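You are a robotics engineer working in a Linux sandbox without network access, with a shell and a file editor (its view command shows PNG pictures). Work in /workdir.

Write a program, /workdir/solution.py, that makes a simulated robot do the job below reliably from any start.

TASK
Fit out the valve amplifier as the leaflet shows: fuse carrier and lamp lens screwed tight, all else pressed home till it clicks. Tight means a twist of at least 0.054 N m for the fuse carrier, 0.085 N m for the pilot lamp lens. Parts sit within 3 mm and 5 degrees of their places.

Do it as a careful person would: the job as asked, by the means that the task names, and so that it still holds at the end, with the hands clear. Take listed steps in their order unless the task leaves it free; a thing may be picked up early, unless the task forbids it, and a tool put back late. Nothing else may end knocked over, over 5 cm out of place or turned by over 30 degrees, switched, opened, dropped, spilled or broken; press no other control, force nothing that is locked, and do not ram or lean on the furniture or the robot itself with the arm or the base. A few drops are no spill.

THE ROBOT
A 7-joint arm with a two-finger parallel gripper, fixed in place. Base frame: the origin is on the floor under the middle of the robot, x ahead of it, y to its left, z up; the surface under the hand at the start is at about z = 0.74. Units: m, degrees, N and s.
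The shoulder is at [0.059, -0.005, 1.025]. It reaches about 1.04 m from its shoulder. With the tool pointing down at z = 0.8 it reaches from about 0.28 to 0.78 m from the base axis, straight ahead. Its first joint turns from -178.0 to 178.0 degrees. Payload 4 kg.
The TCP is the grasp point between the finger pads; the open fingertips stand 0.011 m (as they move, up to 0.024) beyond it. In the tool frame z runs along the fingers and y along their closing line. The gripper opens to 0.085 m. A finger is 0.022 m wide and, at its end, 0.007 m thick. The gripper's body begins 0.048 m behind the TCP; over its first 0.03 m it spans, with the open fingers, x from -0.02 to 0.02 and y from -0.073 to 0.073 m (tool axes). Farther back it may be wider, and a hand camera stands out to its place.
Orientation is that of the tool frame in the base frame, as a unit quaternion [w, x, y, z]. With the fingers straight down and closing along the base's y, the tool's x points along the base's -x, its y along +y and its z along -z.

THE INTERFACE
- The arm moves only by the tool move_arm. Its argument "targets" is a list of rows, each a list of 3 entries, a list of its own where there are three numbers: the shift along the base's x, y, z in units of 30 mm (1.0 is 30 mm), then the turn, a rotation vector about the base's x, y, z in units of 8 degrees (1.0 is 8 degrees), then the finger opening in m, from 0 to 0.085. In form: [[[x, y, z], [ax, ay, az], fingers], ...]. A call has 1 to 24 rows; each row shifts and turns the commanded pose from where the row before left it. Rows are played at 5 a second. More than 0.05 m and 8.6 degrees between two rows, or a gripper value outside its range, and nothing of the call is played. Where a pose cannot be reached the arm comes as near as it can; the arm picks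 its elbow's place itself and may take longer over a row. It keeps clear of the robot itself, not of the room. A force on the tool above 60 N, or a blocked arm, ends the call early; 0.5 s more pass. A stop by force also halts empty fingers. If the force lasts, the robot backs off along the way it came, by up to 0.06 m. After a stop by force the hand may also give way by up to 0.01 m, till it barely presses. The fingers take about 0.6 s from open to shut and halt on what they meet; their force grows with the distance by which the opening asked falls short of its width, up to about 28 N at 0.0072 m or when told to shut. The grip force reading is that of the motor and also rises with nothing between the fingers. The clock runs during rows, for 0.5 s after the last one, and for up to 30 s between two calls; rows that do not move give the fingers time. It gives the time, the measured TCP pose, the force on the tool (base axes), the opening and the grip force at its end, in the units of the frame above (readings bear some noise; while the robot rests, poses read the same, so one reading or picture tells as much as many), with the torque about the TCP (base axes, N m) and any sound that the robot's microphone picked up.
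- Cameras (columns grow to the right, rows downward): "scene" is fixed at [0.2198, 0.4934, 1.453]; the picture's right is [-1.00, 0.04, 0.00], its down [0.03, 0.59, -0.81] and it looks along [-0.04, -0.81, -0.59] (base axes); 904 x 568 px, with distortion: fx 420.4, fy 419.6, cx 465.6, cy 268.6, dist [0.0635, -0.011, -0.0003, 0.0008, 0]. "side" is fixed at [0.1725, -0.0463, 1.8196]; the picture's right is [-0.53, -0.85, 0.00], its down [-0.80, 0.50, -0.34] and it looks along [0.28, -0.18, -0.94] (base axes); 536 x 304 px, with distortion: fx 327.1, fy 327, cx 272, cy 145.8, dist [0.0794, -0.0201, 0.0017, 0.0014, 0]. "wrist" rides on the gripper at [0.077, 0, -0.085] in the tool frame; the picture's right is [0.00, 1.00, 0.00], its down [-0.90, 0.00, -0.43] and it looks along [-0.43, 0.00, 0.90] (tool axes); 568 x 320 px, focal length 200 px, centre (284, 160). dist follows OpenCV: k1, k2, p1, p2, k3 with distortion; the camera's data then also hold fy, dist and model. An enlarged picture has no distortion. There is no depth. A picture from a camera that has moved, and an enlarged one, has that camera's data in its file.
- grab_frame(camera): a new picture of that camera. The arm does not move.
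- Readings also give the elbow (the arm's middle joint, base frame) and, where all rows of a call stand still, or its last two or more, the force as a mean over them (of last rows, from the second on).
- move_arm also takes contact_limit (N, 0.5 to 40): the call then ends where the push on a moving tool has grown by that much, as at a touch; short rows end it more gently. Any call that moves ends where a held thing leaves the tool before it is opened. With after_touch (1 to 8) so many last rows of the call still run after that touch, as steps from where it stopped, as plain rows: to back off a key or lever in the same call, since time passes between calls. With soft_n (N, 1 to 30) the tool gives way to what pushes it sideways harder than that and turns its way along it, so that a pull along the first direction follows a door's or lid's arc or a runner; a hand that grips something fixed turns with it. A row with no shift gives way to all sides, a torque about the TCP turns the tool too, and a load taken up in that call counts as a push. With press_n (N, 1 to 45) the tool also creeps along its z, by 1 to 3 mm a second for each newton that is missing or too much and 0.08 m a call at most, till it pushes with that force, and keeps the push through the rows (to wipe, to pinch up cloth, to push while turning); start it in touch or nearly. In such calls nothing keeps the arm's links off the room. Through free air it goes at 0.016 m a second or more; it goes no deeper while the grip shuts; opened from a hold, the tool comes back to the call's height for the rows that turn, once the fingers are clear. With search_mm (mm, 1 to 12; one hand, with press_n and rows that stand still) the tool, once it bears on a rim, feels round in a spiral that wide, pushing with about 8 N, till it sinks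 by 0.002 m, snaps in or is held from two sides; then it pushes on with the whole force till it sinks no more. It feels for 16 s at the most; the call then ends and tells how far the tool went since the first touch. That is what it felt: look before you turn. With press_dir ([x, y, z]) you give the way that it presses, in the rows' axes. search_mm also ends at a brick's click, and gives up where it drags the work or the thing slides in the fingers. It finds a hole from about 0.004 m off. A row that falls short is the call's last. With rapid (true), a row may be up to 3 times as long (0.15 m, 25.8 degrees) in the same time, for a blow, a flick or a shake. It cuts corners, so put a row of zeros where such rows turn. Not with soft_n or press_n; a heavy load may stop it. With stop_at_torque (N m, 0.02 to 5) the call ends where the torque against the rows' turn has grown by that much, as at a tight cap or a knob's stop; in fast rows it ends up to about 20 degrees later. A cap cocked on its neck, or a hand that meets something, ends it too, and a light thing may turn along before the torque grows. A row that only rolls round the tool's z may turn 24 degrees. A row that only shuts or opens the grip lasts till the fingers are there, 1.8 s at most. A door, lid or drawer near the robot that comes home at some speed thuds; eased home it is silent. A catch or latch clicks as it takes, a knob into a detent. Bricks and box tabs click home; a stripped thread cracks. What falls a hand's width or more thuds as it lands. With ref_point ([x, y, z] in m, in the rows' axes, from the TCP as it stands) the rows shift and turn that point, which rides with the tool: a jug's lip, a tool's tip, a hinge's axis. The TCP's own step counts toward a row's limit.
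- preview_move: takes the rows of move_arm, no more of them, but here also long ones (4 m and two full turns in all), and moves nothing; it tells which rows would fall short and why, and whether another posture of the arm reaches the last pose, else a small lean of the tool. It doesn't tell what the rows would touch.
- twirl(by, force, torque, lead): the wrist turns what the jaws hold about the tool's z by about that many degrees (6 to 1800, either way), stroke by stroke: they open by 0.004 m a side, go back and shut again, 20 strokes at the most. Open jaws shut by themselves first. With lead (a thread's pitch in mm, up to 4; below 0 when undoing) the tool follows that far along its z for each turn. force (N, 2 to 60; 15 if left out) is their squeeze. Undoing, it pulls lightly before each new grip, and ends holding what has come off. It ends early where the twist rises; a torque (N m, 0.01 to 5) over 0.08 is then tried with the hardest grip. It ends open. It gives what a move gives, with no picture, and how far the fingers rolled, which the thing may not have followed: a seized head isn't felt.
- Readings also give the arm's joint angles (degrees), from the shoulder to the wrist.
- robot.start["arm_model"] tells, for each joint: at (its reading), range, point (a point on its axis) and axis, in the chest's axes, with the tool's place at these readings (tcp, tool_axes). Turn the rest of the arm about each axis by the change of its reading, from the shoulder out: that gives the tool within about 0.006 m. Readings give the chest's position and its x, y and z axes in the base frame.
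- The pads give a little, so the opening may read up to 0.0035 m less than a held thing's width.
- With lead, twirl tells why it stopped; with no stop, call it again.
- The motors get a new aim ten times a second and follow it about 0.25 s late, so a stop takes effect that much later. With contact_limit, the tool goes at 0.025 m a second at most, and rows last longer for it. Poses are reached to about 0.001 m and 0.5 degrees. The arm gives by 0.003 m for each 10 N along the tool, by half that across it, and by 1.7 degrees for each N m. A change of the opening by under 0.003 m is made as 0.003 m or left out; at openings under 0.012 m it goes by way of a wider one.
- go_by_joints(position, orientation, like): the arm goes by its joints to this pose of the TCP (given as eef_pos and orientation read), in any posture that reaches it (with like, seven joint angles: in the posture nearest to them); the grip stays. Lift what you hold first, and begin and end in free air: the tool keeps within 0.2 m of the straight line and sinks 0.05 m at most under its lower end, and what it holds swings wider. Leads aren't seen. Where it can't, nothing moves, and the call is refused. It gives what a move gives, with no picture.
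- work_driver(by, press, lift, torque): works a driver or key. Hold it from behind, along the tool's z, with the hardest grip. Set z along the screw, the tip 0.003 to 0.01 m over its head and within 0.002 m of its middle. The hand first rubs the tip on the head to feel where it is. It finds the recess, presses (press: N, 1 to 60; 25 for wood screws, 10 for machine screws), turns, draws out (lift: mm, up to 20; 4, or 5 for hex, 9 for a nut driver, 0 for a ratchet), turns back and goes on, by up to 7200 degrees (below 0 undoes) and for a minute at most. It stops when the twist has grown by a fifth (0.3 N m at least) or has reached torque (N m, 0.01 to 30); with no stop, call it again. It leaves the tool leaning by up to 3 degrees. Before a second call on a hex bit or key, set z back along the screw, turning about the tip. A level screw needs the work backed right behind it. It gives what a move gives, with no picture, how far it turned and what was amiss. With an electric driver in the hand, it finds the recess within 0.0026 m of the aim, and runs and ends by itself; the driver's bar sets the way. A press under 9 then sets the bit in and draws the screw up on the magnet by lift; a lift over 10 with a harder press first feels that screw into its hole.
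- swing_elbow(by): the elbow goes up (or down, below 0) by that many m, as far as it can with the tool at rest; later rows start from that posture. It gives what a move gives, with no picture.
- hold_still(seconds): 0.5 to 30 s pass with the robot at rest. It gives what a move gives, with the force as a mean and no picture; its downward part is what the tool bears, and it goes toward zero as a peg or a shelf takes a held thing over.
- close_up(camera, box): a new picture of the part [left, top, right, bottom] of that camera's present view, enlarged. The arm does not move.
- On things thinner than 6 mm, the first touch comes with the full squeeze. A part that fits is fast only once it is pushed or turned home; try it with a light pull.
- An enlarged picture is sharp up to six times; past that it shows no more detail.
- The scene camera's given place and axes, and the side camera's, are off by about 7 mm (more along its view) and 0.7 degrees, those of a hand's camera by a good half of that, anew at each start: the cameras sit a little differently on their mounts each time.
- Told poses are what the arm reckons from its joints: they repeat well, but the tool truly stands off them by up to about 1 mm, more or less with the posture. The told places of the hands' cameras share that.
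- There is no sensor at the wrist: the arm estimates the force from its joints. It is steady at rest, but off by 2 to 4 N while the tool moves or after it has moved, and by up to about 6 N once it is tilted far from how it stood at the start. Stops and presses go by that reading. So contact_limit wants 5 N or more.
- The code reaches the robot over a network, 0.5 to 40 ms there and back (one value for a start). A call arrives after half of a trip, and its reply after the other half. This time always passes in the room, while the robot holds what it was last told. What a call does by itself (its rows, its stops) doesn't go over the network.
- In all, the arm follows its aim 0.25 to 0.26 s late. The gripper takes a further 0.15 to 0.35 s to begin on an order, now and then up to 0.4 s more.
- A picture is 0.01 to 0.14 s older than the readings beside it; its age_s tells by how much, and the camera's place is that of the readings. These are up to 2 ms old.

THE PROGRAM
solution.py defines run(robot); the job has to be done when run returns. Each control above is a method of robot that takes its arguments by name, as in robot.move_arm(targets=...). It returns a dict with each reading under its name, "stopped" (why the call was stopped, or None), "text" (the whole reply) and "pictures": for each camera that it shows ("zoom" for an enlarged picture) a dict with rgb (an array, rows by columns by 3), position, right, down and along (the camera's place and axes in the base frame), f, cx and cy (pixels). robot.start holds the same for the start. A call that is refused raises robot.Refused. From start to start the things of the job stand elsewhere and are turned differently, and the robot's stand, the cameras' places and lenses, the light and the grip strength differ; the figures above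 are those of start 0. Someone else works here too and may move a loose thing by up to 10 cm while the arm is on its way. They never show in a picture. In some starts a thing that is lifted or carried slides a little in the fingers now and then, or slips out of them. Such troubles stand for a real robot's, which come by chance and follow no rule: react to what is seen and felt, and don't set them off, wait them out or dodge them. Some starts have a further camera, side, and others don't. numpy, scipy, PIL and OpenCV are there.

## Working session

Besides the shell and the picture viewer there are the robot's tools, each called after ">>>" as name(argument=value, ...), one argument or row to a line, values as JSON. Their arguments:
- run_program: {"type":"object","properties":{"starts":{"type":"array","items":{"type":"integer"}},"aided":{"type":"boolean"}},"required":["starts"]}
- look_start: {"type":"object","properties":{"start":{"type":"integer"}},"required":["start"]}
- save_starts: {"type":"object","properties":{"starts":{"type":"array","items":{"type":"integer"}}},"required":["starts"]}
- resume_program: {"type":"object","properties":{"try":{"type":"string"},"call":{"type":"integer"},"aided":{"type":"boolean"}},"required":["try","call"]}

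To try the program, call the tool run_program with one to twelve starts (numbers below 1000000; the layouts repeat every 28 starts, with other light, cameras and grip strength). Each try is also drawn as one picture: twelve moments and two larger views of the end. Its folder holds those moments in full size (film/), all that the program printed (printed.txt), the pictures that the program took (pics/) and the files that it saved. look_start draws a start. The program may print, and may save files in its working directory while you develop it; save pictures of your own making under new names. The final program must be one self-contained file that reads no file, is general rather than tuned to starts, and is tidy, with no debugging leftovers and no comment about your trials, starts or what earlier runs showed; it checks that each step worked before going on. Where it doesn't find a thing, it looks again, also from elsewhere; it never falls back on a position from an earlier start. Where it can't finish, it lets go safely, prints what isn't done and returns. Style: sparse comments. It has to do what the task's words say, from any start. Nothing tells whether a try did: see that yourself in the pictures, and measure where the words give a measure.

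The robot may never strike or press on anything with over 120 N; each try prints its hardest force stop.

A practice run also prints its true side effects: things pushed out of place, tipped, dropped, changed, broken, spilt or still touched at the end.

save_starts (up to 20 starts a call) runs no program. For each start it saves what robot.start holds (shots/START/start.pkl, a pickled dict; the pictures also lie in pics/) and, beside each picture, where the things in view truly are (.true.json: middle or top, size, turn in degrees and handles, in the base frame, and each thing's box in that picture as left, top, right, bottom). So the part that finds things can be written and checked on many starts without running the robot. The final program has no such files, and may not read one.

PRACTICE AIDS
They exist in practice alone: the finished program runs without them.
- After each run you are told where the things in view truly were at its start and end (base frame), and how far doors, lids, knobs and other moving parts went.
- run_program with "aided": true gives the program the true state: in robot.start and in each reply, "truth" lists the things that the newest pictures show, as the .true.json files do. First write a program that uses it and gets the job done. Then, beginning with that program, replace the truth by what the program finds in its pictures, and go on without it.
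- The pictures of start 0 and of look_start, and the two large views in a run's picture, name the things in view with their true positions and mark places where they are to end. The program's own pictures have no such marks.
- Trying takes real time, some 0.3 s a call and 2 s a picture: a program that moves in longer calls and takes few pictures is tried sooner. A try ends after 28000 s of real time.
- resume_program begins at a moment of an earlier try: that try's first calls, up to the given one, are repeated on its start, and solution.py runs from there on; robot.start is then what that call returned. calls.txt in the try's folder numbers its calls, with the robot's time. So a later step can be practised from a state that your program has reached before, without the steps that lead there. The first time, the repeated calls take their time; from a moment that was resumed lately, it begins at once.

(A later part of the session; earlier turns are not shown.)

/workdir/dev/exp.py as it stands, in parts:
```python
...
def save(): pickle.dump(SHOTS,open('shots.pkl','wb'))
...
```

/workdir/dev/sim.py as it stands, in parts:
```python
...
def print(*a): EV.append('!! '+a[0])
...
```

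>>> run_program(
  starts=[1008,1027,1029,1033,5024,123456,250001,400022,654322,800010,900027,999990],
)

```text
start 1008: the program ran to its end; ended at 1632 s after 824 calls; force stops 0; side effects: none; picture: runs/030_start1008/film.png
truly, at the start (base frame, m): valve shield middle [0.677, 0.015, 0.754], turned 132.0 degrees; small valve middle [0.812, -0.027, 0.79], turned -135.0 degrees; valve shield middle [0.629, -0.002, 0.754], turned 106.0 degrees; small valve middle [0.765, -0.074, 0.79], turned -135.0 degrees; fluted knob middle [0.349, -0.325, 0.749], turned 139.0 degrees; valve shield middle [0.819, 0.045, 0.763], turned 70.0 degrees; black-based power valve middle [0.823, -0.266, 0.769], turned -118.0 degrees; black-based power valve middle [0.778, -0.226, 0.769], turned -56.0 degrees; small valve middle [0.718, -0.12, 0.79], turned -135.0 degrees; brown-based rectifier valve middle [0.815, -0.123, 0.804], turned -135.0 degrees; fuse carrier middle [0.273, -0.652, 0.756], turned -41.0 degrees; pilot bulb middle [0.299, -0.61, 0.788], turned -135.0 degrees; fluted knob middle [0.169, -0.487, 0.749], turned -92.0 degrees; pilot lamp lens middle [0.214, -0.525, 0.769], turned -135.0 degrees; fluted knob middle [0.147, -0.557, 0.749], turned 1.0 degrees; fluted knob middle [0.238, -0.409, 0.749], turned -51.0 degrees
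truly, at the end (base frame, m): valve shield middle [0.62, -0.293, 0.834], turned -122.0 degrees; small valve middle [0.583, -0.33, 0.833], turned -166.0 degrees; valve shield middle [0.657, -0.257, 0.834], turned 161.0 degrees; small valve middle [0.62, -0.293, 0.833], turned -163.0 degrees; fluted knob middle [0.578, -0.25, 0.816], turned 154.0 degrees; valve shield middle [0.583, -0.33, 0.834], turned -147.0 degrees; black-based power valve middle [0.497, -0.422, 0.838], turned 68.0 degrees; black-based power valve middle [0.543, -0.375, 0.838], turned -119.0 degrees; small valve middle [0.656, -0.257, 0.833], turned -152.0 degrees; brown-based rectifier valve middle [0.582, -0.442, 0.845], turned -164.0 degrees; fuse carrier middle [0.542, -0.481, 0.804], turned 3.0 degrees; fluted knob middle [0.544, -0.284, 0.816], turned -47.0 degrees; pilot lamp lens middle [0.443, -0.385, 0.819], turned -99.0 degrees; fluted knob middle [0.51, -0.318, 0.816], turned 61.0 degrees; fluted knob middle [0.476, -0.352, 0.816], turned -36.0 degrees; fluted knob middle [0.612, -0.216, 0.816], turned 31.0 degrees
fuse carrier, FUSE: a fuse carrier is not where it was

start 1027: the program ran to its end; ended at 1353 s after 684 calls; force stops 0; side effects: none; picture: runs/030_start1027/film.png
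truly, at the start (base frame, m): valve shield middle [0.564, -0.094, 0.754], turned 112.0 degrees; small valve middle [0.741, -0.098, 0.79], turned -135.0 degrees; valve shield middle [0.643, 0.032, 0.754], turned -90.0 degrees; small valve middle [0.694, -0.144, 0.79], turned -135.0 degrees; fluted knob middle [0.22, -0.441, 0.749], turned -143.0 degrees; valve shield middle [0.601, -0.031, 0.754], turned 116.0 degrees; black-based power valve middle [0.791, -0.147, 0.797], turned -135.0 degrees; black-based power valve middle [0.704, -0.299, 0.769], turned 125.0 degrees; small valve middle [0.648, -0.191, 0.79], turned -135.0 degrees; brown-based rectifier valve middle [0.744, -0.194, 0.804], turned -135.0 degrees; fuse carrier middle [0.271, -0.723, 0.778], turned -135.0 degrees; pilot bulb middle [0.228, -0.681, 0.788], turned -135.0 degrees; fluted knob middle [0.104, -0.496, 0.749], turned 129.0 degrees; pilot lamp lens middle [0.103, -0.571, 0.755], turned 169.0 degrees; fluted knob middle [0.161, -0.499, 0.749], turned -57.0 degrees; fluted knob middle [0.287, -0.396, 0.749], turned -79.0 degrees
truly, at the end (base frame, m): valve shield middle [0.513, -0.401, 0.834], turned 135.0 degrees; small valve middle [0.513, -0.401, 0.833], turned -167.0 degrees; valve shield middle [0.549, -0.364, 0.834], turned 43.0 degrees; small valve middle [0.586, -0.327, 0.833], turned -152.0 degrees; fluted knob middle [0.508, -0.321, 0.816], turned -98.0 degrees; valve shield middle [0.586, -0.327, 0.834], turned -121.0 degrees; black-based power valve middle [0.473, -0.446, 0.838], turned -165.0 degrees; black-based power valve middle [0.426, -0.493, 0.838], turned -146.0 degrees; small valve middle [0.549, -0.364, 0.833], turned -151.0 degrees; brown-based rectifier valve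 middle [0.511, -0.513, 0.844], turned -166.0 degrees; fuse carrier middle [0.472, -0.552, 0.804], turned -100.0 degrees; fluted knob middle [0.474, -0.355, 0.816], turned 173.0 degrees; pilot lamp lens middle [0.373, -0.456, 0.819], turned -170.0 degrees; fluted knob middle [0.44, -0.389, 0.816], turned -27.0 degrees; fluted knob middle [0.542, -0.287, 0.816], turned -49.0 degrees; fluted knob middle [0.406, -0.423, 0.816], turned -39.0 degrees

start 1029: the program ran to its end; ended at 1649 s after 825 calls; force stops 0; side effects: none; picture: runs/030_start1029/film.png
truly, at the start (base frame, m): valve shield middle [0.621, -0.024, 0.754], turned -39.0 degrees; small valve middle [0.741, -0.098, 0.79], turned -135.0 degrees; valve shield middle [0.535, -0.108, 0.754], turned -126.0 degrees; small valve middle [0.694, -0.144, 0.79], turned -135.0 degrees; fluted knob middle [0.098, -0.539, 0.749], turned 33.0 degrees; valve shield middle [0.671, 0.013, 0.754], turned 24.0 degrees; black-based power valve middle [0.791, -0.147, 0.797], turned -135.0 degrees; black-based power valve middle [0.665, -0.283, 0.791], turned -112.0 degrees; small valve middle [0.648, -0.191, 0.79], turned -135.0 degrees; brown-based rectifier valve middle [0.744, -0.194, 0.804], turned -135.0 degrees; fuse carrier middle [0.27, -0.813, 0.749], turned 4.0 degrees; fluted knob middle [0.047, -0.568, 0.749], turned -18.0 degrees; pilot lamp lens middle [0.139, -0.51, 0.755], turned -22.0 degrees; fluted knob middle [0.227, -0.46, 0.75], turned -169.0 degrees; fluted knob middle [0.2, -0.483, 0.749], turned -146.0 degrees; fluted knob middle [0.081, -0.612, 0.749], turned 113.0 degrees
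truly, at the end (base frame, m): valve shield middle [0.513, -0.401, 0.834], turned 166.0 degrees; small valve middle [0.513, -0.401, 0.833], turned -165.0 degrees; valve shield middle [0.586, -0.327, 0.834], turned 138.0 degrees; small valve middle [0.586, -0.327, 0.833], turned -150.0 degrees; fluted knob middle [0.474, -0.355, 0.816], turned 78.0 degrees; valve shield middle [0.55, -0.364, 0.834], turned 122.0 degrees; black-based power valve middle [0.426, -0.493, 0.838], turned -180.0 degrees; black-based power valve middle [0.473, -0.446, 0.838], turned -162.0 degrees; small valve middle [0.549, -0.364, 0.833], turned -152.0 degrees; brown-based rectifier valve middle [0.511, -0.513, 0.845], turned -165.0 degrees; fuse carrier middle [0.472, -0.552, 0.804], turned 123.0 degrees; fluted knob middle [0.508, -0.321, 0.816], turned 41.0 degrees; pilot lamp lens middle [0.373, -0.456, 0.819], turned -16.0 degrees; fluted knob middle [0.44, -0.389, 0.816], turned 149.0 degrees; fluted knob middle [0.406, -0.423, 0.816], turned -130.0 degrees; fluted knob middle [0.542, -0.287, 0.816], turned 113.0 degrees
handle, right grommets: the handle slipped out
not done: handle, right grommets

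start 1033: the program ran to its end; ended at 1368 s after 698 calls; force stops 0; side effects: none; picture: runs/030_start1033/film.png
truly, at the start (base frame, m): valve shield middle [0.684, 0.012, 0.754], turned 14.0 degrees; small valve middle [0.776, -0.062, 0.79], turned -135.0 degrees; valve shield middle [0.729, -0.015, 0.784], turned -135.0 degrees; small valve middle [0.73, -0.109, 0.79], turned -135.0 degrees; fluted knob middle [0.22, -0.429, 0.749], turned 71.0 degrees; valve shield middle [0.71, 0.074, 0.754], turned 51.0 degrees; black-based power valve middle [0.918, -0.088, 0.755], turned 90.0 degrees; black-based power valve middle [0.58, -0.135, 0.768], turned 59.0 degrees; small valve middle [0.683, -0.156, 0.79], turned -135.0 degrees; brown-based rectifier valve middle [0.779, -0.158, 0.804], turned -135.0 degrees; fuse carrier middle [0.478, -0.639, 0.763], turned -110.0 degrees; pilot bulb middle [0.264, -0.646, 0.788], turned -135.0 degrees; fluted knob middle [0.199, -0.471, 0.749], turned 58.0 degrees; pilot lamp lens middle [0.112, -0.588, 0.755], turned 15.0 degrees; fluted knob middle [0.342, -0.38, 0.763], turned -123.0 degrees; fluted knob middle [0.219, -0.601, 0.763], turned -135.0 degrees
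truly, at the end (base frame, m): valve shield middle [0.585, -0.329, 0.834], turned 118.0 degrees; small valve middle [0.548, -0.366, 0.833], turned -165.0 degrees; valve shield middle [0.622, -0.292, 0.834], turned -167.0 degrees; small valve middle [0.585, -0.329, 0.833], turned -152.0 degrees; fluted knob middle [0.509, -0.32, 0.816], turned 116.0 degrees; valve shield middle [0.548, -0.366, 0.834], turned 115.0 degrees; black-based power valve middle [0.509, -0.411, 0.837], turned -109.0 degrees; black-based power valve middle [0.462, -0.457, 0.838], turned 85.0 degrees; small valve middle [0.622, -0.292, 0.833], turned -153.0 degrees; brown-based rectifier valve middle [0.547, -0.478, 0.845], turned -165.0 degrees; fuse carrier middle [0.507, -0.517, 0.804], turned -50.0 degrees; fluted knob middle [0.475, -0.354, 0.816], turned 88.0 degrees; pilot lamp lens middle [0.408, -0.421, 0.819], turned 82.0 degrees; fluted knob middle [0.543, -0.286, 0.816], turned -94.0 degrees; fluted knob middle [0.577, -0.252, 0.816], turned -90.0 degrees; fluted knob middle [0.441, -0.388, 0.816], turned 151.0 degrees

start 5024: the program ran to its end; ended at 1557 s after 783 calls; force stops 0; side effects: none; picture: runs/030_start5024/film.png
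truly, at the start (base frame, m): valve shield middle [0.6, -0.144, 0.784], turned -135.0 degrees; small valve middle [0.741, -0.098, 0.79], turned -135.0 degrees; valve shield middle [0.584, -0.013, 0.754], turned -31.0 degrees; small valve middle [0.694, -0.144, 0.79], turned -135.0 degrees; fluted knob middle [0.303, -0.518, 0.763], turned -4.0 degrees; valve shield middle [0.518, -0.121, 0.754], turned 171.0 degrees; black-based power valve middle [0.791, -0.147, 0.797], turned -135.0 degrees; black-based power valve middle [0.76, -0.353, 0.77], turned 140.0 degrees; small valve middle [0.648, -0.191, 0.79], turned -135.0 degrees; brown-based rectifier valve middle [0.928, -0.112, 0.758], turned -3.0 degrees; fuse carrier middle [0.207, -0.76, 0.749], turned -74.0 degrees; pilot bulb middle [0.228, -0.681, 0.788], turned -135.0 degrees; fluted knob middle [0.052, -0.571, 0.749], turned -92.0 degrees; pilot lamp lens middle [0.113, -0.559, 0.752], turned 35.0 degrees; fluted knob middle [0.142, -0.496, 0.749], turned -68.0 degrees; fluted knob middle [0.217, -0.381, 0.749], turned -108.0 degrees
truly, at the end (base frame, m): valve shield middle [0.586, -0.328, 0.834], turned -151.0 degrees; small valve middle [0.513, -0.401, 0.832], turned -166.0 degrees; valve shield middle [0.513, -0.401, 0.834], turned -122.0 degrees; small valve middle [0.586, -0.327, 0.833], turned -151.0 degrees; fluted knob middle [0.44, -0.389, 0.816], turned 41.0 degrees; valve shield middle [0.55, -0.364, 0.834], turned 99.0 degrees; black-based power valve middle [0.473, -0.446, 0.838], turned -165.0 degrees; black-based power valve middle [0.427, -0.493, 0.838], turned 171.0 degrees; small valve middle [0.55, -0.364, 0.833], turned -148.0 degrees; brown-based rectifier valve middle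 [0.512, -0.513, 0.845], turned -11.0 degrees; fuse carrier middle [0.472, -0.552, 0.804], turned -21.0 degrees; fluted knob middle [0.508, -0.321, 0.816], turned -31.0 degrees; pilot lamp lens middle [0.373, -0.456, 0.819], turned 171.0 degrees; fluted knob middle [0.474, -0.355, 0.816], turned -38.0 degrees; fluted knob middle [0.542, -0.287, 0.816], turned -78.0 degrees; fluted knob middle [0.406, -0.423, 0.816], turned -29.0 degrees
fuse carrier, FUSE: a fuse carrier seems to have been moved
valve shield, ECC83 2: it does not find its way in

start 123456: the program ran to its end; ended at 1459 s after 723 calls; force stops 0; side effects: none; picture: runs/030_start123456/film.png
truly, at the start (base frame, m): valve shield middle [0.621, 0.023, 0.754], turned 120.0 degrees; small valve middle [0.812, -0.027, 0.79], turned -135.0 degrees; valve shield middle [0.67, 0.061, 0.754], turned 113.0 degrees; small valve middle [0.765, -0.074, 0.79], turned -135.0 degrees; fluted knob middle [0.206, -0.467, 0.749], turned -15.0 degrees; valve shield middle [0.642, -0.009, 0.754], turned 107.0 degrees; black-based power valve middle [1.002, -0.078, 0.755], turned 158.0 degrees; black-based power valve middle [0.677, -0.154, 0.77], turned 140.0 degrees; small valve middle [0.718, -0.12, 0.79], turned -135.0 degrees; brown-based rectifier valve middle [0.815, -0.123, 0.804], turned -135.0 degrees; fuse carrier middle [0.336, -0.743, 0.749], turned -110.0 degrees; pilot bulb middle [0.299, -0.61, 0.788], turned -135.0 degrees; fluted knob middle [0.276, -0.393, 0.749], turned -42.0 degrees; pilot lamp lens middle [0.197, -0.6, 0.755], turned -1.0 degrees; fluted knob middle [0.15, -0.549, 0.749], turned 152.0 degrees; fluted knob middle [0.346, -0.416, 0.763], turned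 70.0 degrees
truly, at the end (base frame, m): valve shield middle [0.657, -0.257, 0.834], turned 129.0 degrees; small valve middle [0.583, -0.33, 0.833], turned -165.0 degrees; valve shield middle [0.583, -0.33, 0.834], turned -102.0 degrees; small valve middle [0.657, -0.257, 0.833], turned -165.0 degrees; fluted knob middle [0.544, -0.284, 0.816], turned 30.0 degrees; valve shield middle [0.62, -0.293, 0.834], turned -26.0 degrees; black-based power valve middle [0.544, -0.375, 0.838], turned -67.0 degrees; black-based power valve middle [0.497, -0.422, 0.838], turned 172.0 degrees; small valve middle [0.62, -0.293, 0.833], turned -150.0 degrees; brown-based rectifier valve middle [0.582, -0.442, 0.845], turned -165.0 degrees; fuse carrier middle [0.542, -0.482, 0.804], turned 3.0 degrees; fluted knob middle [0.578, -0.25, 0.816], turned -12.0 degrees; pilot lamp lens middle [0.443, -0.385, 0.819], turned 79.0 degrees; fluted knob middle [0.511, -0.318, 0.816], turned -118.0 degrees; fluted knob middle [0.477, -0.352, 0.816], turned 56.0 degrees; fluted knob middle [0.612, -0.216, 0.816], turned 32.0 degrees
cream knob, dial 5: a cream knob seems to have been moved

start 250001: the program ran to its end; ended at 1330 s after 676 calls; force stops 0; side effects: none; picture: runs/030_start250001/film.png
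truly, at the start (base frame, m): valve shield middle [0.734, -0.013, 0.761], turned 100.0 degrees; small valve middle [0.847, -0.062, 0.79], turned -135.0 degrees; valve shield middle [0.655, -0.026, 0.754], turned -174.0 degrees; small valve middle [0.8, -0.109, 0.79], turned -135.0 degrees; fluted knob middle [0.412, -0.484, 0.763], turned -135.0 degrees; valve shield middle [0.722, 0.053, 0.754], turned 60.0 degrees; black-based power valve middle [0.848, -0.29, 0.769], turned -103.0 degrees; black-based power valve middle [0.803, -0.205, 0.797], turned -135.0 degrees; small valve middle [0.754, -0.156, 0.79], turned -135.0 degrees; brown-based rectifier valve middle [0.637, -0.158, 0.772], turned -58.0 degrees; fuse carrier middle [0.377, -0.688, 0.778], turned -135.0 degrees; pilot bulb middle [0.334, -0.646, 0.788], turned -135.0 degrees; fluted knob middle [0.22, -0.523, 0.749], turned -150.0 degrees; pilot lamp lens middle [0.192, -0.558, 0.755], turned 37.0 degrees; fluted knob middle [0.333, -0.425, 0.749], turned 64.0 degrees; fluted knob middle [0.354, -0.352, 0.749], turned 88.0 degrees
truly, at the end (base frame, m): valve shield middle [0.656, -0.329, 0.834], turned 123.0 degrees; small valve middle [0.655, -0.329, 0.833], turned -165.0 degrees; valve shield middle [0.692, -0.292, 0.834], turned 117.0 degrees; small valve middle [0.619, -0.366, 0.833], turned -150.0 degrees; fluted knob middle [0.546, -0.354, 0.816], turned -59.0 degrees; valve shield middle [0.619, -0.366, 0.834], turned 124.0 degrees; black-based power valve middle [0.532, -0.457, 0.838], turned 168.0 degrees; black-based power valve middle [0.579, -0.411, 0.838], turned -164.0 degrees; small valve middle [0.692, -0.292, 0.833], turned -150.0 degrees; brown-based rectifier valve middle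 [0.617, -0.477, 0.845], turned -126.0 degrees; fuse carrier middle [0.578, -0.517, 0.804], turned -114.0 degrees; fluted knob middle [0.614, -0.286, 0.816], turned -105.0 degrees; pilot lamp lens middle [0.479, -0.421, 0.819], turned 62.0 degrees; fluted knob middle [0.58, -0.32, 0.816], turned 79.0 degrees; fluted knob middle [0.512, -0.387, 0.816], turned 88.0 degrees; fluted knob middle [0.648, -0.252, 0.816], turned 57.0 degrees
rectifier, 5Y3: a rectifier seems to have been moved

start 400022: the program ran to its end; ended at 1346 s after 702 calls; force stops 0; side effects: none; picture: runs/030_start400022/film.png
truly, at the start (base frame, m): valve shield middle [0.625, -0.048, 0.754], turned -46.0 degrees; small valve middle [0.741, -0.098, 0.79], turned -135.0 degrees; valve shield middle [0.574, -0.081, 0.754], turned 84.0 degrees; small valve middle [0.694, -0.144, 0.79], turned -135.0 degrees; fluted knob middle [0.278, -0.513, 0.763], turned 133.0 degrees; valve shield middle [0.67, 0.008, 0.754], turned 88.0 degrees; black-based power valve middle [0.872, -0.135, 0.755], turned 45.0 degrees; black-based power valve middle [0.561, -0.16, 0.768], turned 61.0 degrees; small valve middle [0.648, -0.191, 0.79], turned -135.0 degrees; brown-based rectifier valve middle [0.744, -0.194, 0.804], turned -135.0 degrees; fuse carrier middle [0.258, -0.817, 0.749], turned 144.0 degrees; fluted knob middle [0.111, -0.493, 0.749], turned 38.0 degrees; pilot lamp lens middle [0.081, -0.545, 0.755], turned 121.0 degrees; fluted knob middle [0.177, -0.465, 0.749], turned 128.0 degrees; fluted knob middle [0.205, -0.412, 0.749], turned 65.0 degrees; fluted knob middle [0.158, -0.518, 0.749], turned 24.0 degrees
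truly, at the end (base frame, m): valve shield middle [0.513, -0.401, 0.834], turned 156.0 degrees; small valve middle [0.512, -0.401, 0.833], turned -169.0 degrees; valve shield middle [0.549, -0.364, 0.834], turned -70.0 degrees; small valve middle [0.586, -0.328, 0.833], turned -152.0 degrees; fluted knob middle [0.44, -0.389, 0.816], turned 149.0 degrees; valve shield middle [0.586, -0.328, 0.834], turned -131.0 degrees; black-based power valve middle [0.473, -0.446, 0.838], turned -170.0 degrees; black-based power valve middle [0.426, -0.493, 0.838], turned 124.0 degrees; small valve middle [0.549, -0.364, 0.833], turned -151.0 degrees; brown-based rectifier valve middle [0.511, -0.513, 0.845], turned -165.0 degrees; fuse carrier middle [0.472, -0.553, 0.804], turned 121.0 degrees; fluted knob middle [0.508, -0.321, 0.816], turned 97.0 degrees; pilot lamp lens middle [0.373, -0.456, 0.819], turned 157.0 degrees; fluted knob middle [0.474, -0.355, 0.816], turned 158.0 degrees; fluted knob middle [0.406, -0.423, 0.816], turned 96.0 degrees; fluted knob middle [0.542, -0.287, 0.816], turned 69.0 degrees

start 654322: the program ran to its end; ended at 1450 s after 747 calls; force stops 0; side effects: none; picture: runs/030_start654322/film.png
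truly, at the start (base frame, m): valve shield middle [0.671, -0.144, 0.784], turned -135.0 degrees; small valve middle [0.812, -0.098, 0.79], turned -135.0 degrees; valve shield middle [0.641, -0.074, 0.754], turned 68.0 degrees; small valve middle [0.765, -0.144, 0.79], turned -135.0 degrees; fluted knob middle [0.301, -0.379, 0.749], turned -168.0 degrees; valve shield middle [0.697, -0.035, 0.754], turned 151.0 degrees; black-based power valve middle [0.861, -0.147, 0.797], turned -135.0 degrees; black-based power valve middle [0.794, -0.31, 0.77], turned -84.0 degrees; small valve middle [0.718, -0.191, 0.79], turned -135.0 degrees; brown-based rectifier valve middle [0.815, -0.194, 0.804], turned -135.0 degrees; fuse carrier middle [0.236, -0.686, 0.756], turned -20.0 degrees; pilot bulb middle [0.299, -0.681, 0.788], turned -135.0 degrees; fluted knob middle [0.238, -0.516, 0.749], turned 179.0 degrees; pilot lamp lens middle [0.118, -0.576, 0.755], turned -71.0 degrees; fluted knob middle [0.18, -0.54, 0.749], turned 55.0 degrees; fluted knob middle [0.197, -0.664, 0.749], turned 115.0 degrees
truly, at the end (base frame, m): valve shield middle [0.657, -0.327, 0.834], turned -151.0 degrees; small valve middle [0.583, -0.401, 0.833], turned 171.0 degrees; valve shield middle [0.583, -0.401, 0.834], turned 133.0 degrees; small valve middle [0.62, -0.364, 0.833], turned -150.0 degrees; fluted knob middle [0.544, -0.355, 0.816], turned -137.0 degrees; valve shield middle [0.62, -0.364, 0.834], turned -152.0 degrees; black-based power valve middle [0.543, -0.446, 0.838], turned -179.0 degrees; black-based power valve middle [0.496, -0.493, 0.838], turned 40.0 degrees; small valve middle [0.657, -0.327, 0.833], turned -151.0 degrees; brown-based rectifier valve middle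 [0.582, -0.513, 0.845], turned -164.0 degrees; fuse carrier middle [0.542, -0.552, 0.804], turned -27.0 degrees; fluted knob middle [0.51, -0.389, 0.816], turned -154.0 degrees; pilot lamp lens middle [0.443, -0.456, 0.819], turned -20.0 degrees; fluted knob middle [0.578, -0.321, 0.816], turned 99.0 degrees; fluted knob middle [0.477, -0.423, 0.816], turned 176.0 degrees; fluted knob middle [0.612, -0.287, 0.816], turned 143.0 degrees
black knob, dial 4: a black knob seems to have been moved

start 800010: the program ran to its end; ended at 1552 s after 797 calls; force stops 0; side effects: none; picture: runs/030_start800010/film.png
truly, at the start (base frame, m): valve shield middle [0.706, -0.037, 0.784], turned -135.0 degrees; small valve middle [0.847, 0.008, 0.79], turned -135.0 degrees; valve shield middle [0.774, 0.109, 0.754], turned 116.0 degrees; small valve middle [0.8, -0.038, 0.79], turned -135.0 degrees; fluted knob middle [0.33, -0.27, 0.749], turned -6.0 degrees; valve shield middle [0.638, 0.021, 0.754], turned 23.0 degrees; black-based power valve middle [0.969, 0.044, 0.755], turned -87.0 degrees; black-based power valve middle [0.803, -0.134, 0.797], turned -135.0 degrees; small valve middle [0.754, -0.085, 0.79], turned -135.0 degrees; brown-based rectifier valve middle [0.645, -0.082, 0.773], turned -118.0 degrees; fuse carrier middle [0.541, -0.556, 0.763], turned -104.0 degrees; pilot bulb middle [0.334, -0.575, 0.788], turned -135.0 degrees; fluted knob middle [0.293, -0.333, 0.749], turned 86.0 degrees; pilot lamp lens middle [0.418, -0.326, 0.769], turned -145.0 degrees; fluted knob middle [0.193, -0.525, 0.749], turned -17.0 degrees; fluted knob middle [0.158, -0.457, 0.749], turned 71.0 degrees
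truly, at the end (base frame, m): valve shield middle [0.692, -0.221, 0.834], turned -150.0 degrees; small valve middle [0.619, -0.295, 0.833], turned -165.0 degrees; valve shield middle [0.656, -0.258, 0.834], turned 90.0 degrees; small valve middle [0.655, -0.258, 0.833], turned -165.0 degrees; fluted knob middle [0.58, -0.249, 0.816], turned 9.0 degrees; valve shield middle [0.619, -0.295, 0.834], turned 124.0 degrees; black-based power valve middle [0.532, -0.387, 0.838], turned -50.0 degrees; black-based power valve middle [0.579, -0.34, 0.838], turned -150.0 degrees; small valve middle [0.692, -0.221, 0.833], turned -150.0 degrees; brown-based rectifier valve middle [0.617, -0.406, 0.845], turned -88.0 degrees; fuse carrier middle [0.578, -0.446, 0.804], turned 142.0 degrees; fluted knob middle [0.614, -0.215, 0.816], turned 131.0 degrees; pilot lamp lens middle [0.479, -0.35, 0.819], turned -145.0 degrees; fluted knob middle [0.546, -0.283, 0.816], turned 73.0 degrees; fluted knob middle [0.648, -0.181, 0.816], turned 131.0 degrees; fluted knob middle [0.512, -0.317, 0.816], turned 139.0 degrees
valve shield, ECC83 1: a valve shield is not where it was

start 900027: the program ran to its end; ended at 1463 s after 734 calls; force stops 0; side effects: none; picture: runs/030_start900027/film.png
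truly, at the start (base frame, m): valve shield middle [0.66, 0.012, 0.754], turned 129.0 degrees; small valve middle [0.812, -0.027, 0.79], turned -135.0 degrees; valve shield middle [0.72, 0.106, 0.754], turned 91.0 degrees; small valve middle [0.765, -0.074, 0.79], turned -135.0 degrees; fluted knob middle [0.37, -0.438, 0.763], turned 138.0 degrees; valve shield middle [0.718, -0.026, 0.784], turned -135.0 degrees; black-based power valve middle [0.73, -0.196, 0.77], turned -47.0 degrees; black-based power valve middle [0.642, -0.086, 0.77], turned 15.0 degrees; small valve middle [0.718, -0.12, 0.79], turned -135.0 degrees; brown-based rectifier valve middle [0.815, -0.123, 0.804], turned -135.0 degrees; fuse carrier middle [0.243, -0.651, 0.749], turned -81.0 degrees; pilot bulb middle [0.299, -0.61, 0.788], turned -135.0 degrees; fluted knob middle [0.168, -0.462, 0.749], turned -72.0 degrees; pilot lamp lens middle [0.214, -0.525, 0.769], turned -135.0 degrees; fluted knob middle [0.344, -0.321, 0.749], turned -111.0 degrees; fluted knob middle [0.166, -0.581, 0.749], turned 42.0 degrees
truly, at the end (base frame, m): valve shield middle [0.62, -0.294, 0.834], turned -121.0 degrees; small valve middle [0.583, -0.33, 0.833], turned -165.0 degrees; valve shield middle [0.583, -0.33, 0.834], turned -137.0 degrees; small valve middle [0.657, -0.257, 0.833], turned -165.0 degrees; fluted knob middle [0.511, -0.318, 0.816], turned -177.0 degrees; valve shield middle [0.657, -0.257, 0.834], turned -163.0 degrees; black-based power valve middle [0.497, -0.422, 0.838], turned -137.0 degrees; black-based power valve middle [0.544, -0.376, 0.838], turned -127.0 degrees; small valve middle [0.62, -0.293, 0.833], turned -150.0 degrees; brown-based rectifier valve middle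 [0.582, -0.442, 0.845], turned -165.0 degrees; fluted knob middle [0.579, -0.25, 0.816], turned -26.0 degrees; pilot lamp lens middle [0.443, -0.385, 0.819], turned -100.0 degrees; fluted knob middle [0.545, -0.284, 0.816], turned -96.0 degrees; fluted knob middle [0.612, -0.216, 0.816], turned 103.0 degrees; fluted knob middle [0.477, -0.352, 0.816], turned -119.0 degrees; guard bow middle [0.699, -0.231, 0.83], turned -135.0 degrees

start 999990: the program ran to its end; ended at 1672 s after 826 calls; force stops 0; side effects: none; picture: runs/030_start999990/film.png
truly, at the start (base frame, m): valve shield middle [0.77, 0.061, 0.754], turned -157.0 degrees; small valve middle [0.847, -0.062, 0.79], turned -135.0 degrees; valve shield middle [0.697, -0.033, 0.754], turned 22.0 degrees; small valve middle [0.8, -0.109, 0.79], turned -135.0 degrees; fluted knob middle [0.349, -0.442, 0.763], turned -147.0 degrees; valve shield middle [0.637, -0.047, 0.754], turned -55.0 degrees; black-based power valve middle [0.897, -0.112, 0.797], turned -135.0 degrees; black-based power valve middle [0.665, -0.148, 0.77], turned -50.0 degrees; small valve middle [0.754, -0.156, 0.79], turned -135.0 degrees; brown-based rectifier valve middle [0.854, -0.307, 0.773], turned 143.0 degrees; fuse carrier middle [0.434, -0.488, 0.763], turned -124.0 degrees; pilot bulb middle [0.334, -0.646, 0.788], turned -135.0 degrees; fluted knob middle [0.31, -0.409, 0.749], turned 56.0 degrees; pilot lamp lens middle [0.243, -0.486, 0.755], turned 149.0 degrees; fluted knob middle [0.364, -0.381, 0.749], turned -36.0 degrees; fluted knob middle [0.172, -0.576, 0.75], turned -92.0 degrees
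truly, at the end (base frame, m): valve shield middle [0.619, -0.366, 0.834], turned 143.0 degrees; small valve middle [0.656, -0.329, 0.833], turned 175.0 degrees; valve shield middle [0.692, -0.292, 0.834], turned 137.0 degrees; small valve middle [0.619, -0.366, 0.833], turned -152.0 degrees; fluted knob middle [0.546, -0.354, 0.816], turned -116.0 degrees; valve shield middle [0.656, -0.329, 0.834], turned 141.0 degrees; black-based power valve middle [0.579, -0.411, 0.838], turned -178.0 degrees; black-based power valve middle [0.532, -0.458, 0.838], turned -159.0 degrees; small valve middle [0.692, -0.292, 0.833], turned -150.0 degrees; brown-based rectifier valve middle [0.617, -0.478, 0.845], turned -103.0 degrees; fuse carrier middle [0.578, -0.517, 0.804], turned 6.0 degrees; fluted knob middle [0.58, -0.32, 0.816], turned 86.0 degrees; pilot lamp lens middle [0.479, -0.421, 0.819], turned -172.0 degrees; fluted knob middle [0.614, -0.286, 0.816], turned -19.0 degrees; fluted knob middle [0.512, -0.388, 0.816], turned -45.0 degrees; fluted knob middle [0.648, -0.252, 0.816], turned -6.0 degrees
handle, left grommets: a handle seems to have been moved
handle, right grommets: the handle slipped out
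```

```bash
cd /workdir; python3 - <<'E'
import glob
from PIL import Image
out=Image.new('RGB',(1280,800))
for j,s in enumerate(('1029','999990')):
    F=sorted(glob.glob(f'runs/030_start{s}/film/*.png'))
    for i,f in enumerate(F[-2:]): out.paste(Image.open(f).convert('RGB'),(640*i,400*j)); print(f)
out.save('tmp/a.png')
E
ls runs/030_start1029/pics | grep png | tail -75 | tr '\n' ' '; cat src/h_survey.py
```

```text
runs/030_start1029/film/10_1432s.png
runs/030_start1029/film/11_1649s.png
runs/030_start999990/film/10_1440s.png
runs/030_start999990/film/11_1672s.png
660_zoom.png 662_zoom.png 665_zoom.png 667_zoom.png 670_zoom.png 693_zoom.png 695_zoom.png 697_zoom.png 700_zoom.png 704_zoom.png 723_zoom.png 725_zoom.png 727_zoom.png 730_zoom.png 734_zoom.png 740_zoom.png 743_zoom.png 745_zoom.png 748_zoom.png 750_zoom.png 752_zoom.png 754_zoom.png 756_zoom.png 758_zoom.png 760_zoom.png 764_zoom.png 766_zoom.png 768_zoom.png 772_zoom.png 776_zoom.png 779_zoom.png 781_zoom.png 783_zoom.png 785_zoom.png 787_zoom.png 789_zoom.png 791_zoom.png 793_zoom.png 796_zoom.png 798_zoom.png 801_zoom.png 803_zoom.png 805_zoom.png 807_zoom.png 809_zoom.png 813_zoom.png 815_zoom.png 817_zoom.png 820_zoom.png 822_zoom.png 824_zoom.png 826_zoom.png 828_zoom.png 830_zoom.png 832_zoom.png 834_zoom.png 837_zoom.png 839_zoom.png 842_zoom.png 845_zoom.png 847_zoom.png 849_zoom.png 851_zoom.png 855_zoom.png 857_zoom.png 861_zoom.png 864_zoom.png 866_zoom.png 869_zoom.png 871_zoom.png 874_zoom.png 876_zoom.png 878_zoom.png 880_zoom.png 882_zoom.png # ---------------------------------------------------------------- finding the parts

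SURVEY = ((0.36, 0.03, ((180, 35), (-90, 5), (-70, 45))),  # x, y and the (azimuth, tilt) to look from
          (0.33, -0.19, ((0, 35), (90, 25), (180, 40), (-90, 35))),
          (0.0, -0.21, ((0, 30), (-90, 30), (180, 30))),
          (-0.33, -0.19, ((0, 40), (90, 25), (-90, 35), (180, 35))),
          (-0.40, 0.05, ((-100, 45), (-60, 5), (0, 40))),
          (-0.19, 0.04, ((0, 0), (-90, 30))),
          (0.08, 0.03, ((0, 0),)))
CELL = 0.003
LEAST_SCORE = 0.18
FIELD_LOW, FIELD_CELLS = np.array([-0.64, -0.41, TABLE + 0.002]), (440, 235, 50)
DIRECTIONS = np.vstack([slant(np.arange(count) * 360 / count, np.full(count, tilt)) for tilt, count in
                        ((0, 1), (22, 8), (45, 12), (68, 18), (90, 30), (112, 18), (135, 10), (180, 1))])


def carve(views, world, known):
    """Cells that look loose from all sides, and their mean maps."""
    nx, ny, nz = FIELD_CELLS
    votes, counts = np.zeros((2, nz, ny, nx), np.uint16)
    for view in views:
        h, w = view.room.shape
        fall = view.rays(np.stack(np.meshgrid(np.arange(w), np.arange(h)), -1))[..., 2]
        lowest = np.where((view.room > 0) & (fall < 0), (view.at[2] + fall * view.room - FIELD_LOW[2]) / CELL, 255)
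        image = np.dstack([view.maps[..., 0] * 255, lowest.clip(0, 255)]).astype(np.uint8)
        lens = np.array([[view.focal[0], 0, view.centre[0]], [0, view.focal[1], view.centre[1]], [0, 0, 1]])
        for k in range(nz):
            plane = lens @ view.axes.T @ np.c_[CELL * EX, CELL * EY, FIELD_LOW + k * CELL * UP - view.at]
            loose, floor = cv2.split(cv2.warpPerspective(image, plane, (nx, ny), borderValue=(0, 255),
                                                         flags=cv2.INTER_NEAREST | cv2.WARP_INVERSE_MAP))
            seen = (floor <= k) & (plane[2, 0] * np.arange(nx) + plane[2, 1] * np.arange(ny)[:, None] > -plane[2, 2])
            votes[k] += loose * seen
            counts[k] += seen
    cells = np.argwhere((counts >= 2) & (votes > 165 * counts))[:, ::-1]
    points = FIELD_LOW + CELL * cells
    cells = cells[(world.distance(points, reach=0.005, loose=False) > MM) & (distance_to(known, points) > 0.003)]
    points = FIELD_LOW + CELL * cells
    maps, count = np.zeros((len(cells), 4)), np.full((len(cells), 1), 0.3)
    for view in views:
        pixels, depth = view.project(points), (points - view.at) @ view.axes[:, 2]
        seen = np.flatnonzero(view.inside(pixels) & (depth > 0))
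        column, row = np.round(pixels[seen]).astype(int).T
        shown = view.room[row, column] > depth[seen]
        maps[seen[shown]] += view.maps[row, column][shown]
        count[seen[shown]] += 1
    return cells, maps / count


def spread_out(middle, axis, scores, apart, count):
    """The best poses that differ in place or direction."""
    order, chosen = np.argsort(-scores), []
    while len(order) and len(chosen) < count:
        i = order[0]
        chosen.append(i)
        order = order[(np.linalg.norm(middle[order] - middle[i], axis=1) > apart) | (axis[order] @ axis[i] < 0.85)]
    return middle[chosen], axis[chosen]


def rough_poses(kind, cells, maps, world):
    """Poses whose axis runs through cells of the right colours: any way round, and standing."""
    volume = np.zeros(FIELD_CELLS, np.int32)
    volume[tuple(cells.T)] = np.arange(1, len(cells) + 1)
    heights = np.linspace(max(kind.peg * 0.6, 0.003), kind.length - 0.003, 7)
    finish = np.array([FINISHES[kind.finishes[i - 1]] for i in np.searchsorted(kind.heights, heights)])
    value = np.vstack([np.zeros(4), maps]) @ finish[:, 1:5].T + finish[:, 0]
    anchor = 6 if kind is SHIELD else 5
    seeds = cells[(value[1:, anchor] > 0.1) & (cells.sum(1) % 2 == 0)]
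    seeds = seeds[::len(seeds) // 12000 + 1]
    if not len(seeds):
        return
    scores = 0
    for k, height in enumerate(heights):
        at = seeds[:, None] + np.round(DIRECTIONS * (height - heights[anchor]) / CELL).astype(int)
        scores = scores + value[volume.ravel()[np.ravel_multi_index(at.T, FIELD_CELLS, mode="clip").T], k]
    for best in (np.argpartition(-scores, 3, 1)[:, :3], np.zeros((len(seeds), 1), int)):
        axis = DIRECTIONS[best].reshape(-1, 3)
        middle = np.repeat(FIELD_LOW + CELL * seeds, best.shape[1], 0) + axis * (kind.length / 2 - heights[anchor])
        merit = np.take_along_axis(scores, best, 1).ravel()
        order = np.argsort(-merit)
        order = order[np.unique(np.c_[middle // 0.005, axis // 0.5][order], axis=0, return_index=True)[1]]
        order = order[np.argsort(-merit[order])[:5000]]
        middle, axis, merit = middle[order], axis[order], merit[order]
        hover, _, sink = rest_gaps(kind, middle, axis, world, spacing=kind.length / 2)
        if best.shape[1] == 1:
            merit[hover + sink > 0.003] -= 100
        middle, axis = spread_out(middle, axis, merit - 0.4 * (hover + 2 * sink) / MM, 0.006, 220 * best.shape[1])
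        yield np.vstack([middle, middle]), np.vstack([axis, -axis])


def candidates(kind, cells, maps, views, world, count):
    """Likely poses of a kind of part."""
    score = resting_score(kind, views, world)
    pools = [spread_out(middle, axis, score(middle, axis), 0.012, 8 + 5 * count)
             for middle, axis in rough_poses(kind, cells, maps, world)]
    if pools:
        pools = [spread_out(*climb(score, *map(np.vstack, zip(*pools)), 0.003, 12, 5, tries=14), 0.012, 6 + 4 * count)]
    pools += [(hole[None] + UP * (kind.length / 2 + rise), UP[None])
              for hole, play in holes_for(kind) for rise in np.arange(0, play + MM, 0.006)]
    if not pools:
        return []
    return [Part.about(kind, *pose) for pose in zip(*climb(score, *map(np.vstack, zip(*pools)), 0.002, 8, 8))]


def handle_scores(handles, views):
    """Legs that stand mirror what they stand on, so they count only for a handle that lies."""
    pieces = zip(*[handle.pieces() for handle in handles])
    bar, left, _, right, _ = (region_score(same[0].kind, np.array([piece.middle for piece in same]),
                                           np.array([piece.axis for piece in same]), views) for same in pieces)
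    return np.where([handle.axis[2] > 0.9 for handle in handles], bar, 0.4 * bar + 0.3 * (left + right))


def climb_handle(handle, views):
    """The pose near this one that agrees best with the colours seen; a standing handle is left as it is."""
    chance = np.random.default_rng(0)
    for scale in np.geomspace(1, 0.15, 20) if handle.axis[2] < 0.9 else [0]:
        moves = scale * chance.normal(size=(20, 2, 3)) * (chance.random((20, 2, 3)) < 0.4)
        options = [handle] + [handle.moved(0.007 * shift, 0.15 * spin) for shift, spin in moves]
        scores = handle_scores(options, views)
        handle = replace(options[scores.argmax()], score=scores.max())
    return handle


def handle_candidates(cells, maps, views, world):
    """Handles in their holes, and handles with their bar on a steel rod that lies somewhere."""
    handles = [part for part in HOLDERS + [seat.home for seat in SEATS] if part.kind is HANDLE]
    lying = []
    for bar in candidates(BAR, cells, maps, views, world, 2):
        for up, along in itertools.product(heading(np.arange(0, 360, 10)) @ bar.frame.T, (-0.012, 0, 0.012)):
            foot = bar.middle + along * bar.axis - BAR_HEIGHT * up
            if bar.score > LEAST_SCORE and abs(up[2]) < 0.7:
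                lying.append(Part(HANDLE, foot, np.c_[np.cross(bar.axis, up), bar.axis, up]))
    if lying:
        gaps = world.distance(np.array([handle.skin(0.02) for handle in lying]), reach=0.01, loose=False).min(1)
        scores = handle_scores(lying, views) - 20 * np.abs(gaps)
        handles += [lying[i] for i in np.argsort(-scores)[:8] if scores[i] > 0.5 * LEAST_SCORE]
    return [climb_handle(handle, views) for handle in handles]


def overlap(a, b):
    """How deep two parts lie in each other."""
    balls = []
    for part in (a, b):
        rows = []
        for piece in part.pieces():
            length = piece.kind.length
            h = np.linspace(0.12, 0.88, 9) * length
            rows.append(np.c_[piece.at(h), np.minimum(piece.kind.radius_at(h), np.minimum(h, length - h))])
        balls.append(np.vstack(rows))
    a, b = balls[0][:, None], balls[1]
    return (a[..., 3] + b[:, 3] - np.linalg.norm(a[..., :3] - b[:, :3], axis=-1)).max()


def best_set(options, wanted):
    """The choice of parts, clear of each other, that explains the most."""
    options = [part for part in options if part.score > LEAST_SCORE and part.kind in wanted]
    if not options:
        return []
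    kinds = set(wanted)
    rules = [[part.kind is kind for part in options] for kind in kinds]
    for a, b in itertools.combinations(options, 2):
        if np.linalg.norm(a.middle - b.middle) < 0.1 and overlap(a, b) > 0.005:
            rules.append([part in (a, b) for part in options])
    limits = [wanted.count(kind) for kind in kinds] + [1] * (len(rules) - len(kinds))
    sizes = [sum(piece.kind.length * piece.kind.radius for piece in part.pieces()) ** 0.5 / MM for part in options]
    gains = [(part.score - 0.8 * LEAST_SCORE) * size for part, size in zip(options, sizes)]
    choice = milp(-np.array(gains), integrality=1, bounds=(0, 1), constraints=(np.array(rules, float), 0, limits),
                  options={"time_limit": 60})
    return [part for part, taken in zip(options, choice.x) if taken > 0.5]


def cloth_heaps(cells):
    """Cylinders that fill the rags lying on the table."""
    ground = np.zeros(FIELD_CELLS[:2], bool)
    ground[tuple(cells[cells[:, 2] == 1, :2].T)] = True
    inward = ndimage.distance_transform_edt(ndimage.binary_closing(np.pad(ground, 3, "edge"), iterations=3))[3:-3, 3:-3]
    spots = np.argwhere(inward[::8, ::8] >= 5) * 8
    return [(FIELD_LOW + CELL * np.r_[spot, 0], UP, min(0.01 + 1.2 * CELL * inward[tuple(spot)], 0.07), 0.016)
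            for spot in spots]


def find_parts(views, world, wanted, known):
    """The wanted parts that the views show, and the heaps of cloth."""
    cells, maps = carve(views, world, known)
    cloth = maps[:, 0] - maps[:, 1:].sum(1) > 0.6
    free = np.flatnonzero(~cloth)
    options = handle_candidates(cells[free], maps[free], views, world) if HANDLE in wanted else []
    found = best_set([part for part in options if part.axis[2] > 0.9], wanted)
    for kinds in ((RECTIFIER, POWER, SHIELD), (SMALL, LENS), (FUSE, BULB, CREAM_KNOB, BLACK_KNOB)):
        sure = [part for part in found if part.score > 0.35 and (part.kind.radius > 0.012 or part.axis[2] > 0.9)]
        left = free[distance_to(sure, FIELD_LOW + CELL * cells[free]) > 0.003]
        options += [part for kind in kinds if kind in wanted
                    for part in candidates(kind, cells[left], maps[left], views, world, wanted.count(kind))]
        options = [part for part in options if all(overlap(part, other) < 0.005 for other in known
                                                   if (part.kind, other.kind) not in ((LENS, BULB), (SHIELD, SMALL)))]
        found = best_set(options, wanted)
    return found, cloth_heaps(cells[cloth])
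```

View /workdir/tmp/a.png

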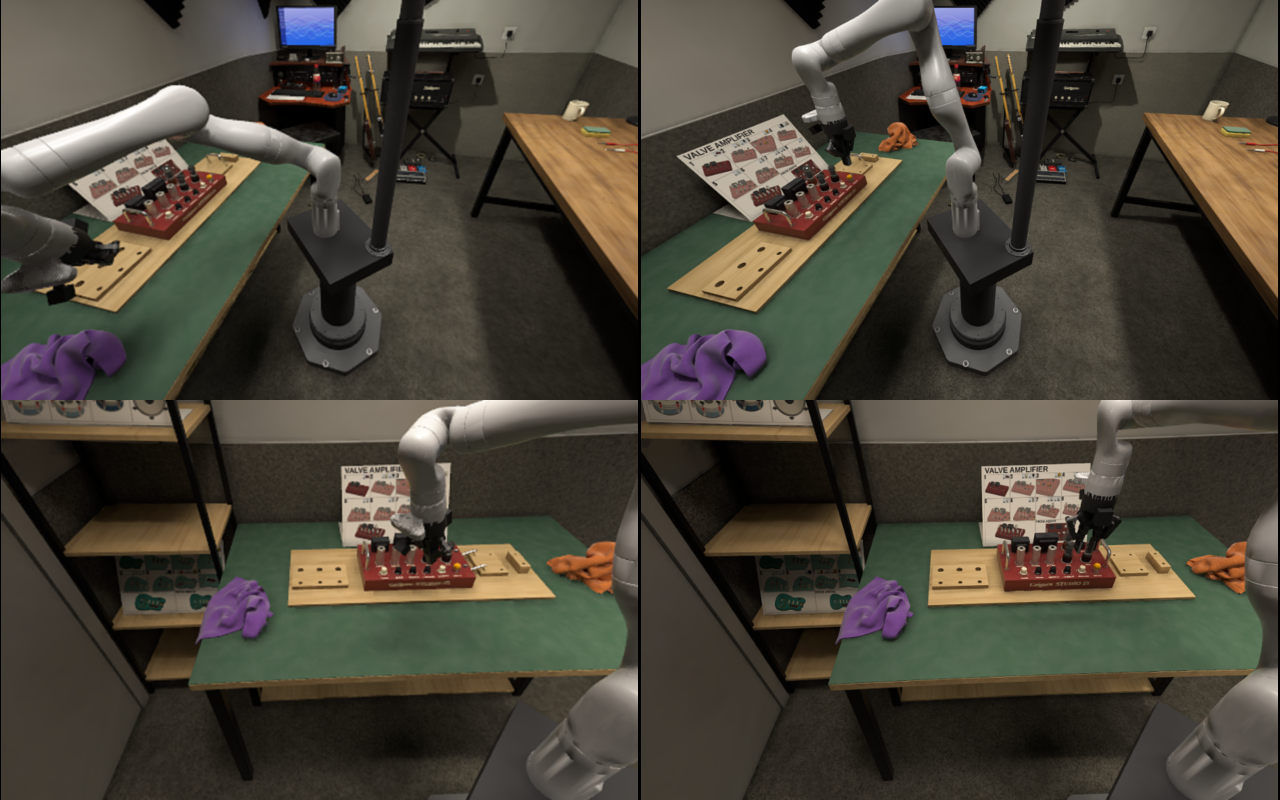

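```bash
cd /workdir; python3 - <<'E'
from PIL import Image,ImageDraw
out=Image.new('RGB',(1704,960))
for i,k in enumerate((734,740,743,745,779,783,785,828,830)):
    im=Image.open(f'runs/030_start1029/pics/{k}_zoom.png').convert('RGB'); ImageDraw.Draw(im).text((4,4),str(k),fill=(0,255,255)); out.paste(im,(i%3*568,i//3*320))
out.save('tmp/a.png')
E
sed -n '680,700p' runs/030_start1029/calls.txt | tr '\n' ';'
```

```text
680 1364.1 s move_arm;681 1365.4 s move_arm;682 1366.9 s move_arm;683 1368.6 s move_arm;684 1373.2 s move_arm;685 1373.2 s close_up;686 1374.4 s swing_elbow;687 1378.8 s move_arm;688 1378.8 s close_up;689 1381.7 s move_arm;690 1381.8 s close_up;691 1383.0 s swing_elbow;692 1387.8 s move_arm;693 1387.8 s close_up;694 1392.0 s move_arm;695 1392.0 s close_up;696 1396.0 s move_arm;697 1396.0 s close_up;698 1400.3 s move_arm;699 1400.4 s close_up;700 1404.2 s move_arm;
```

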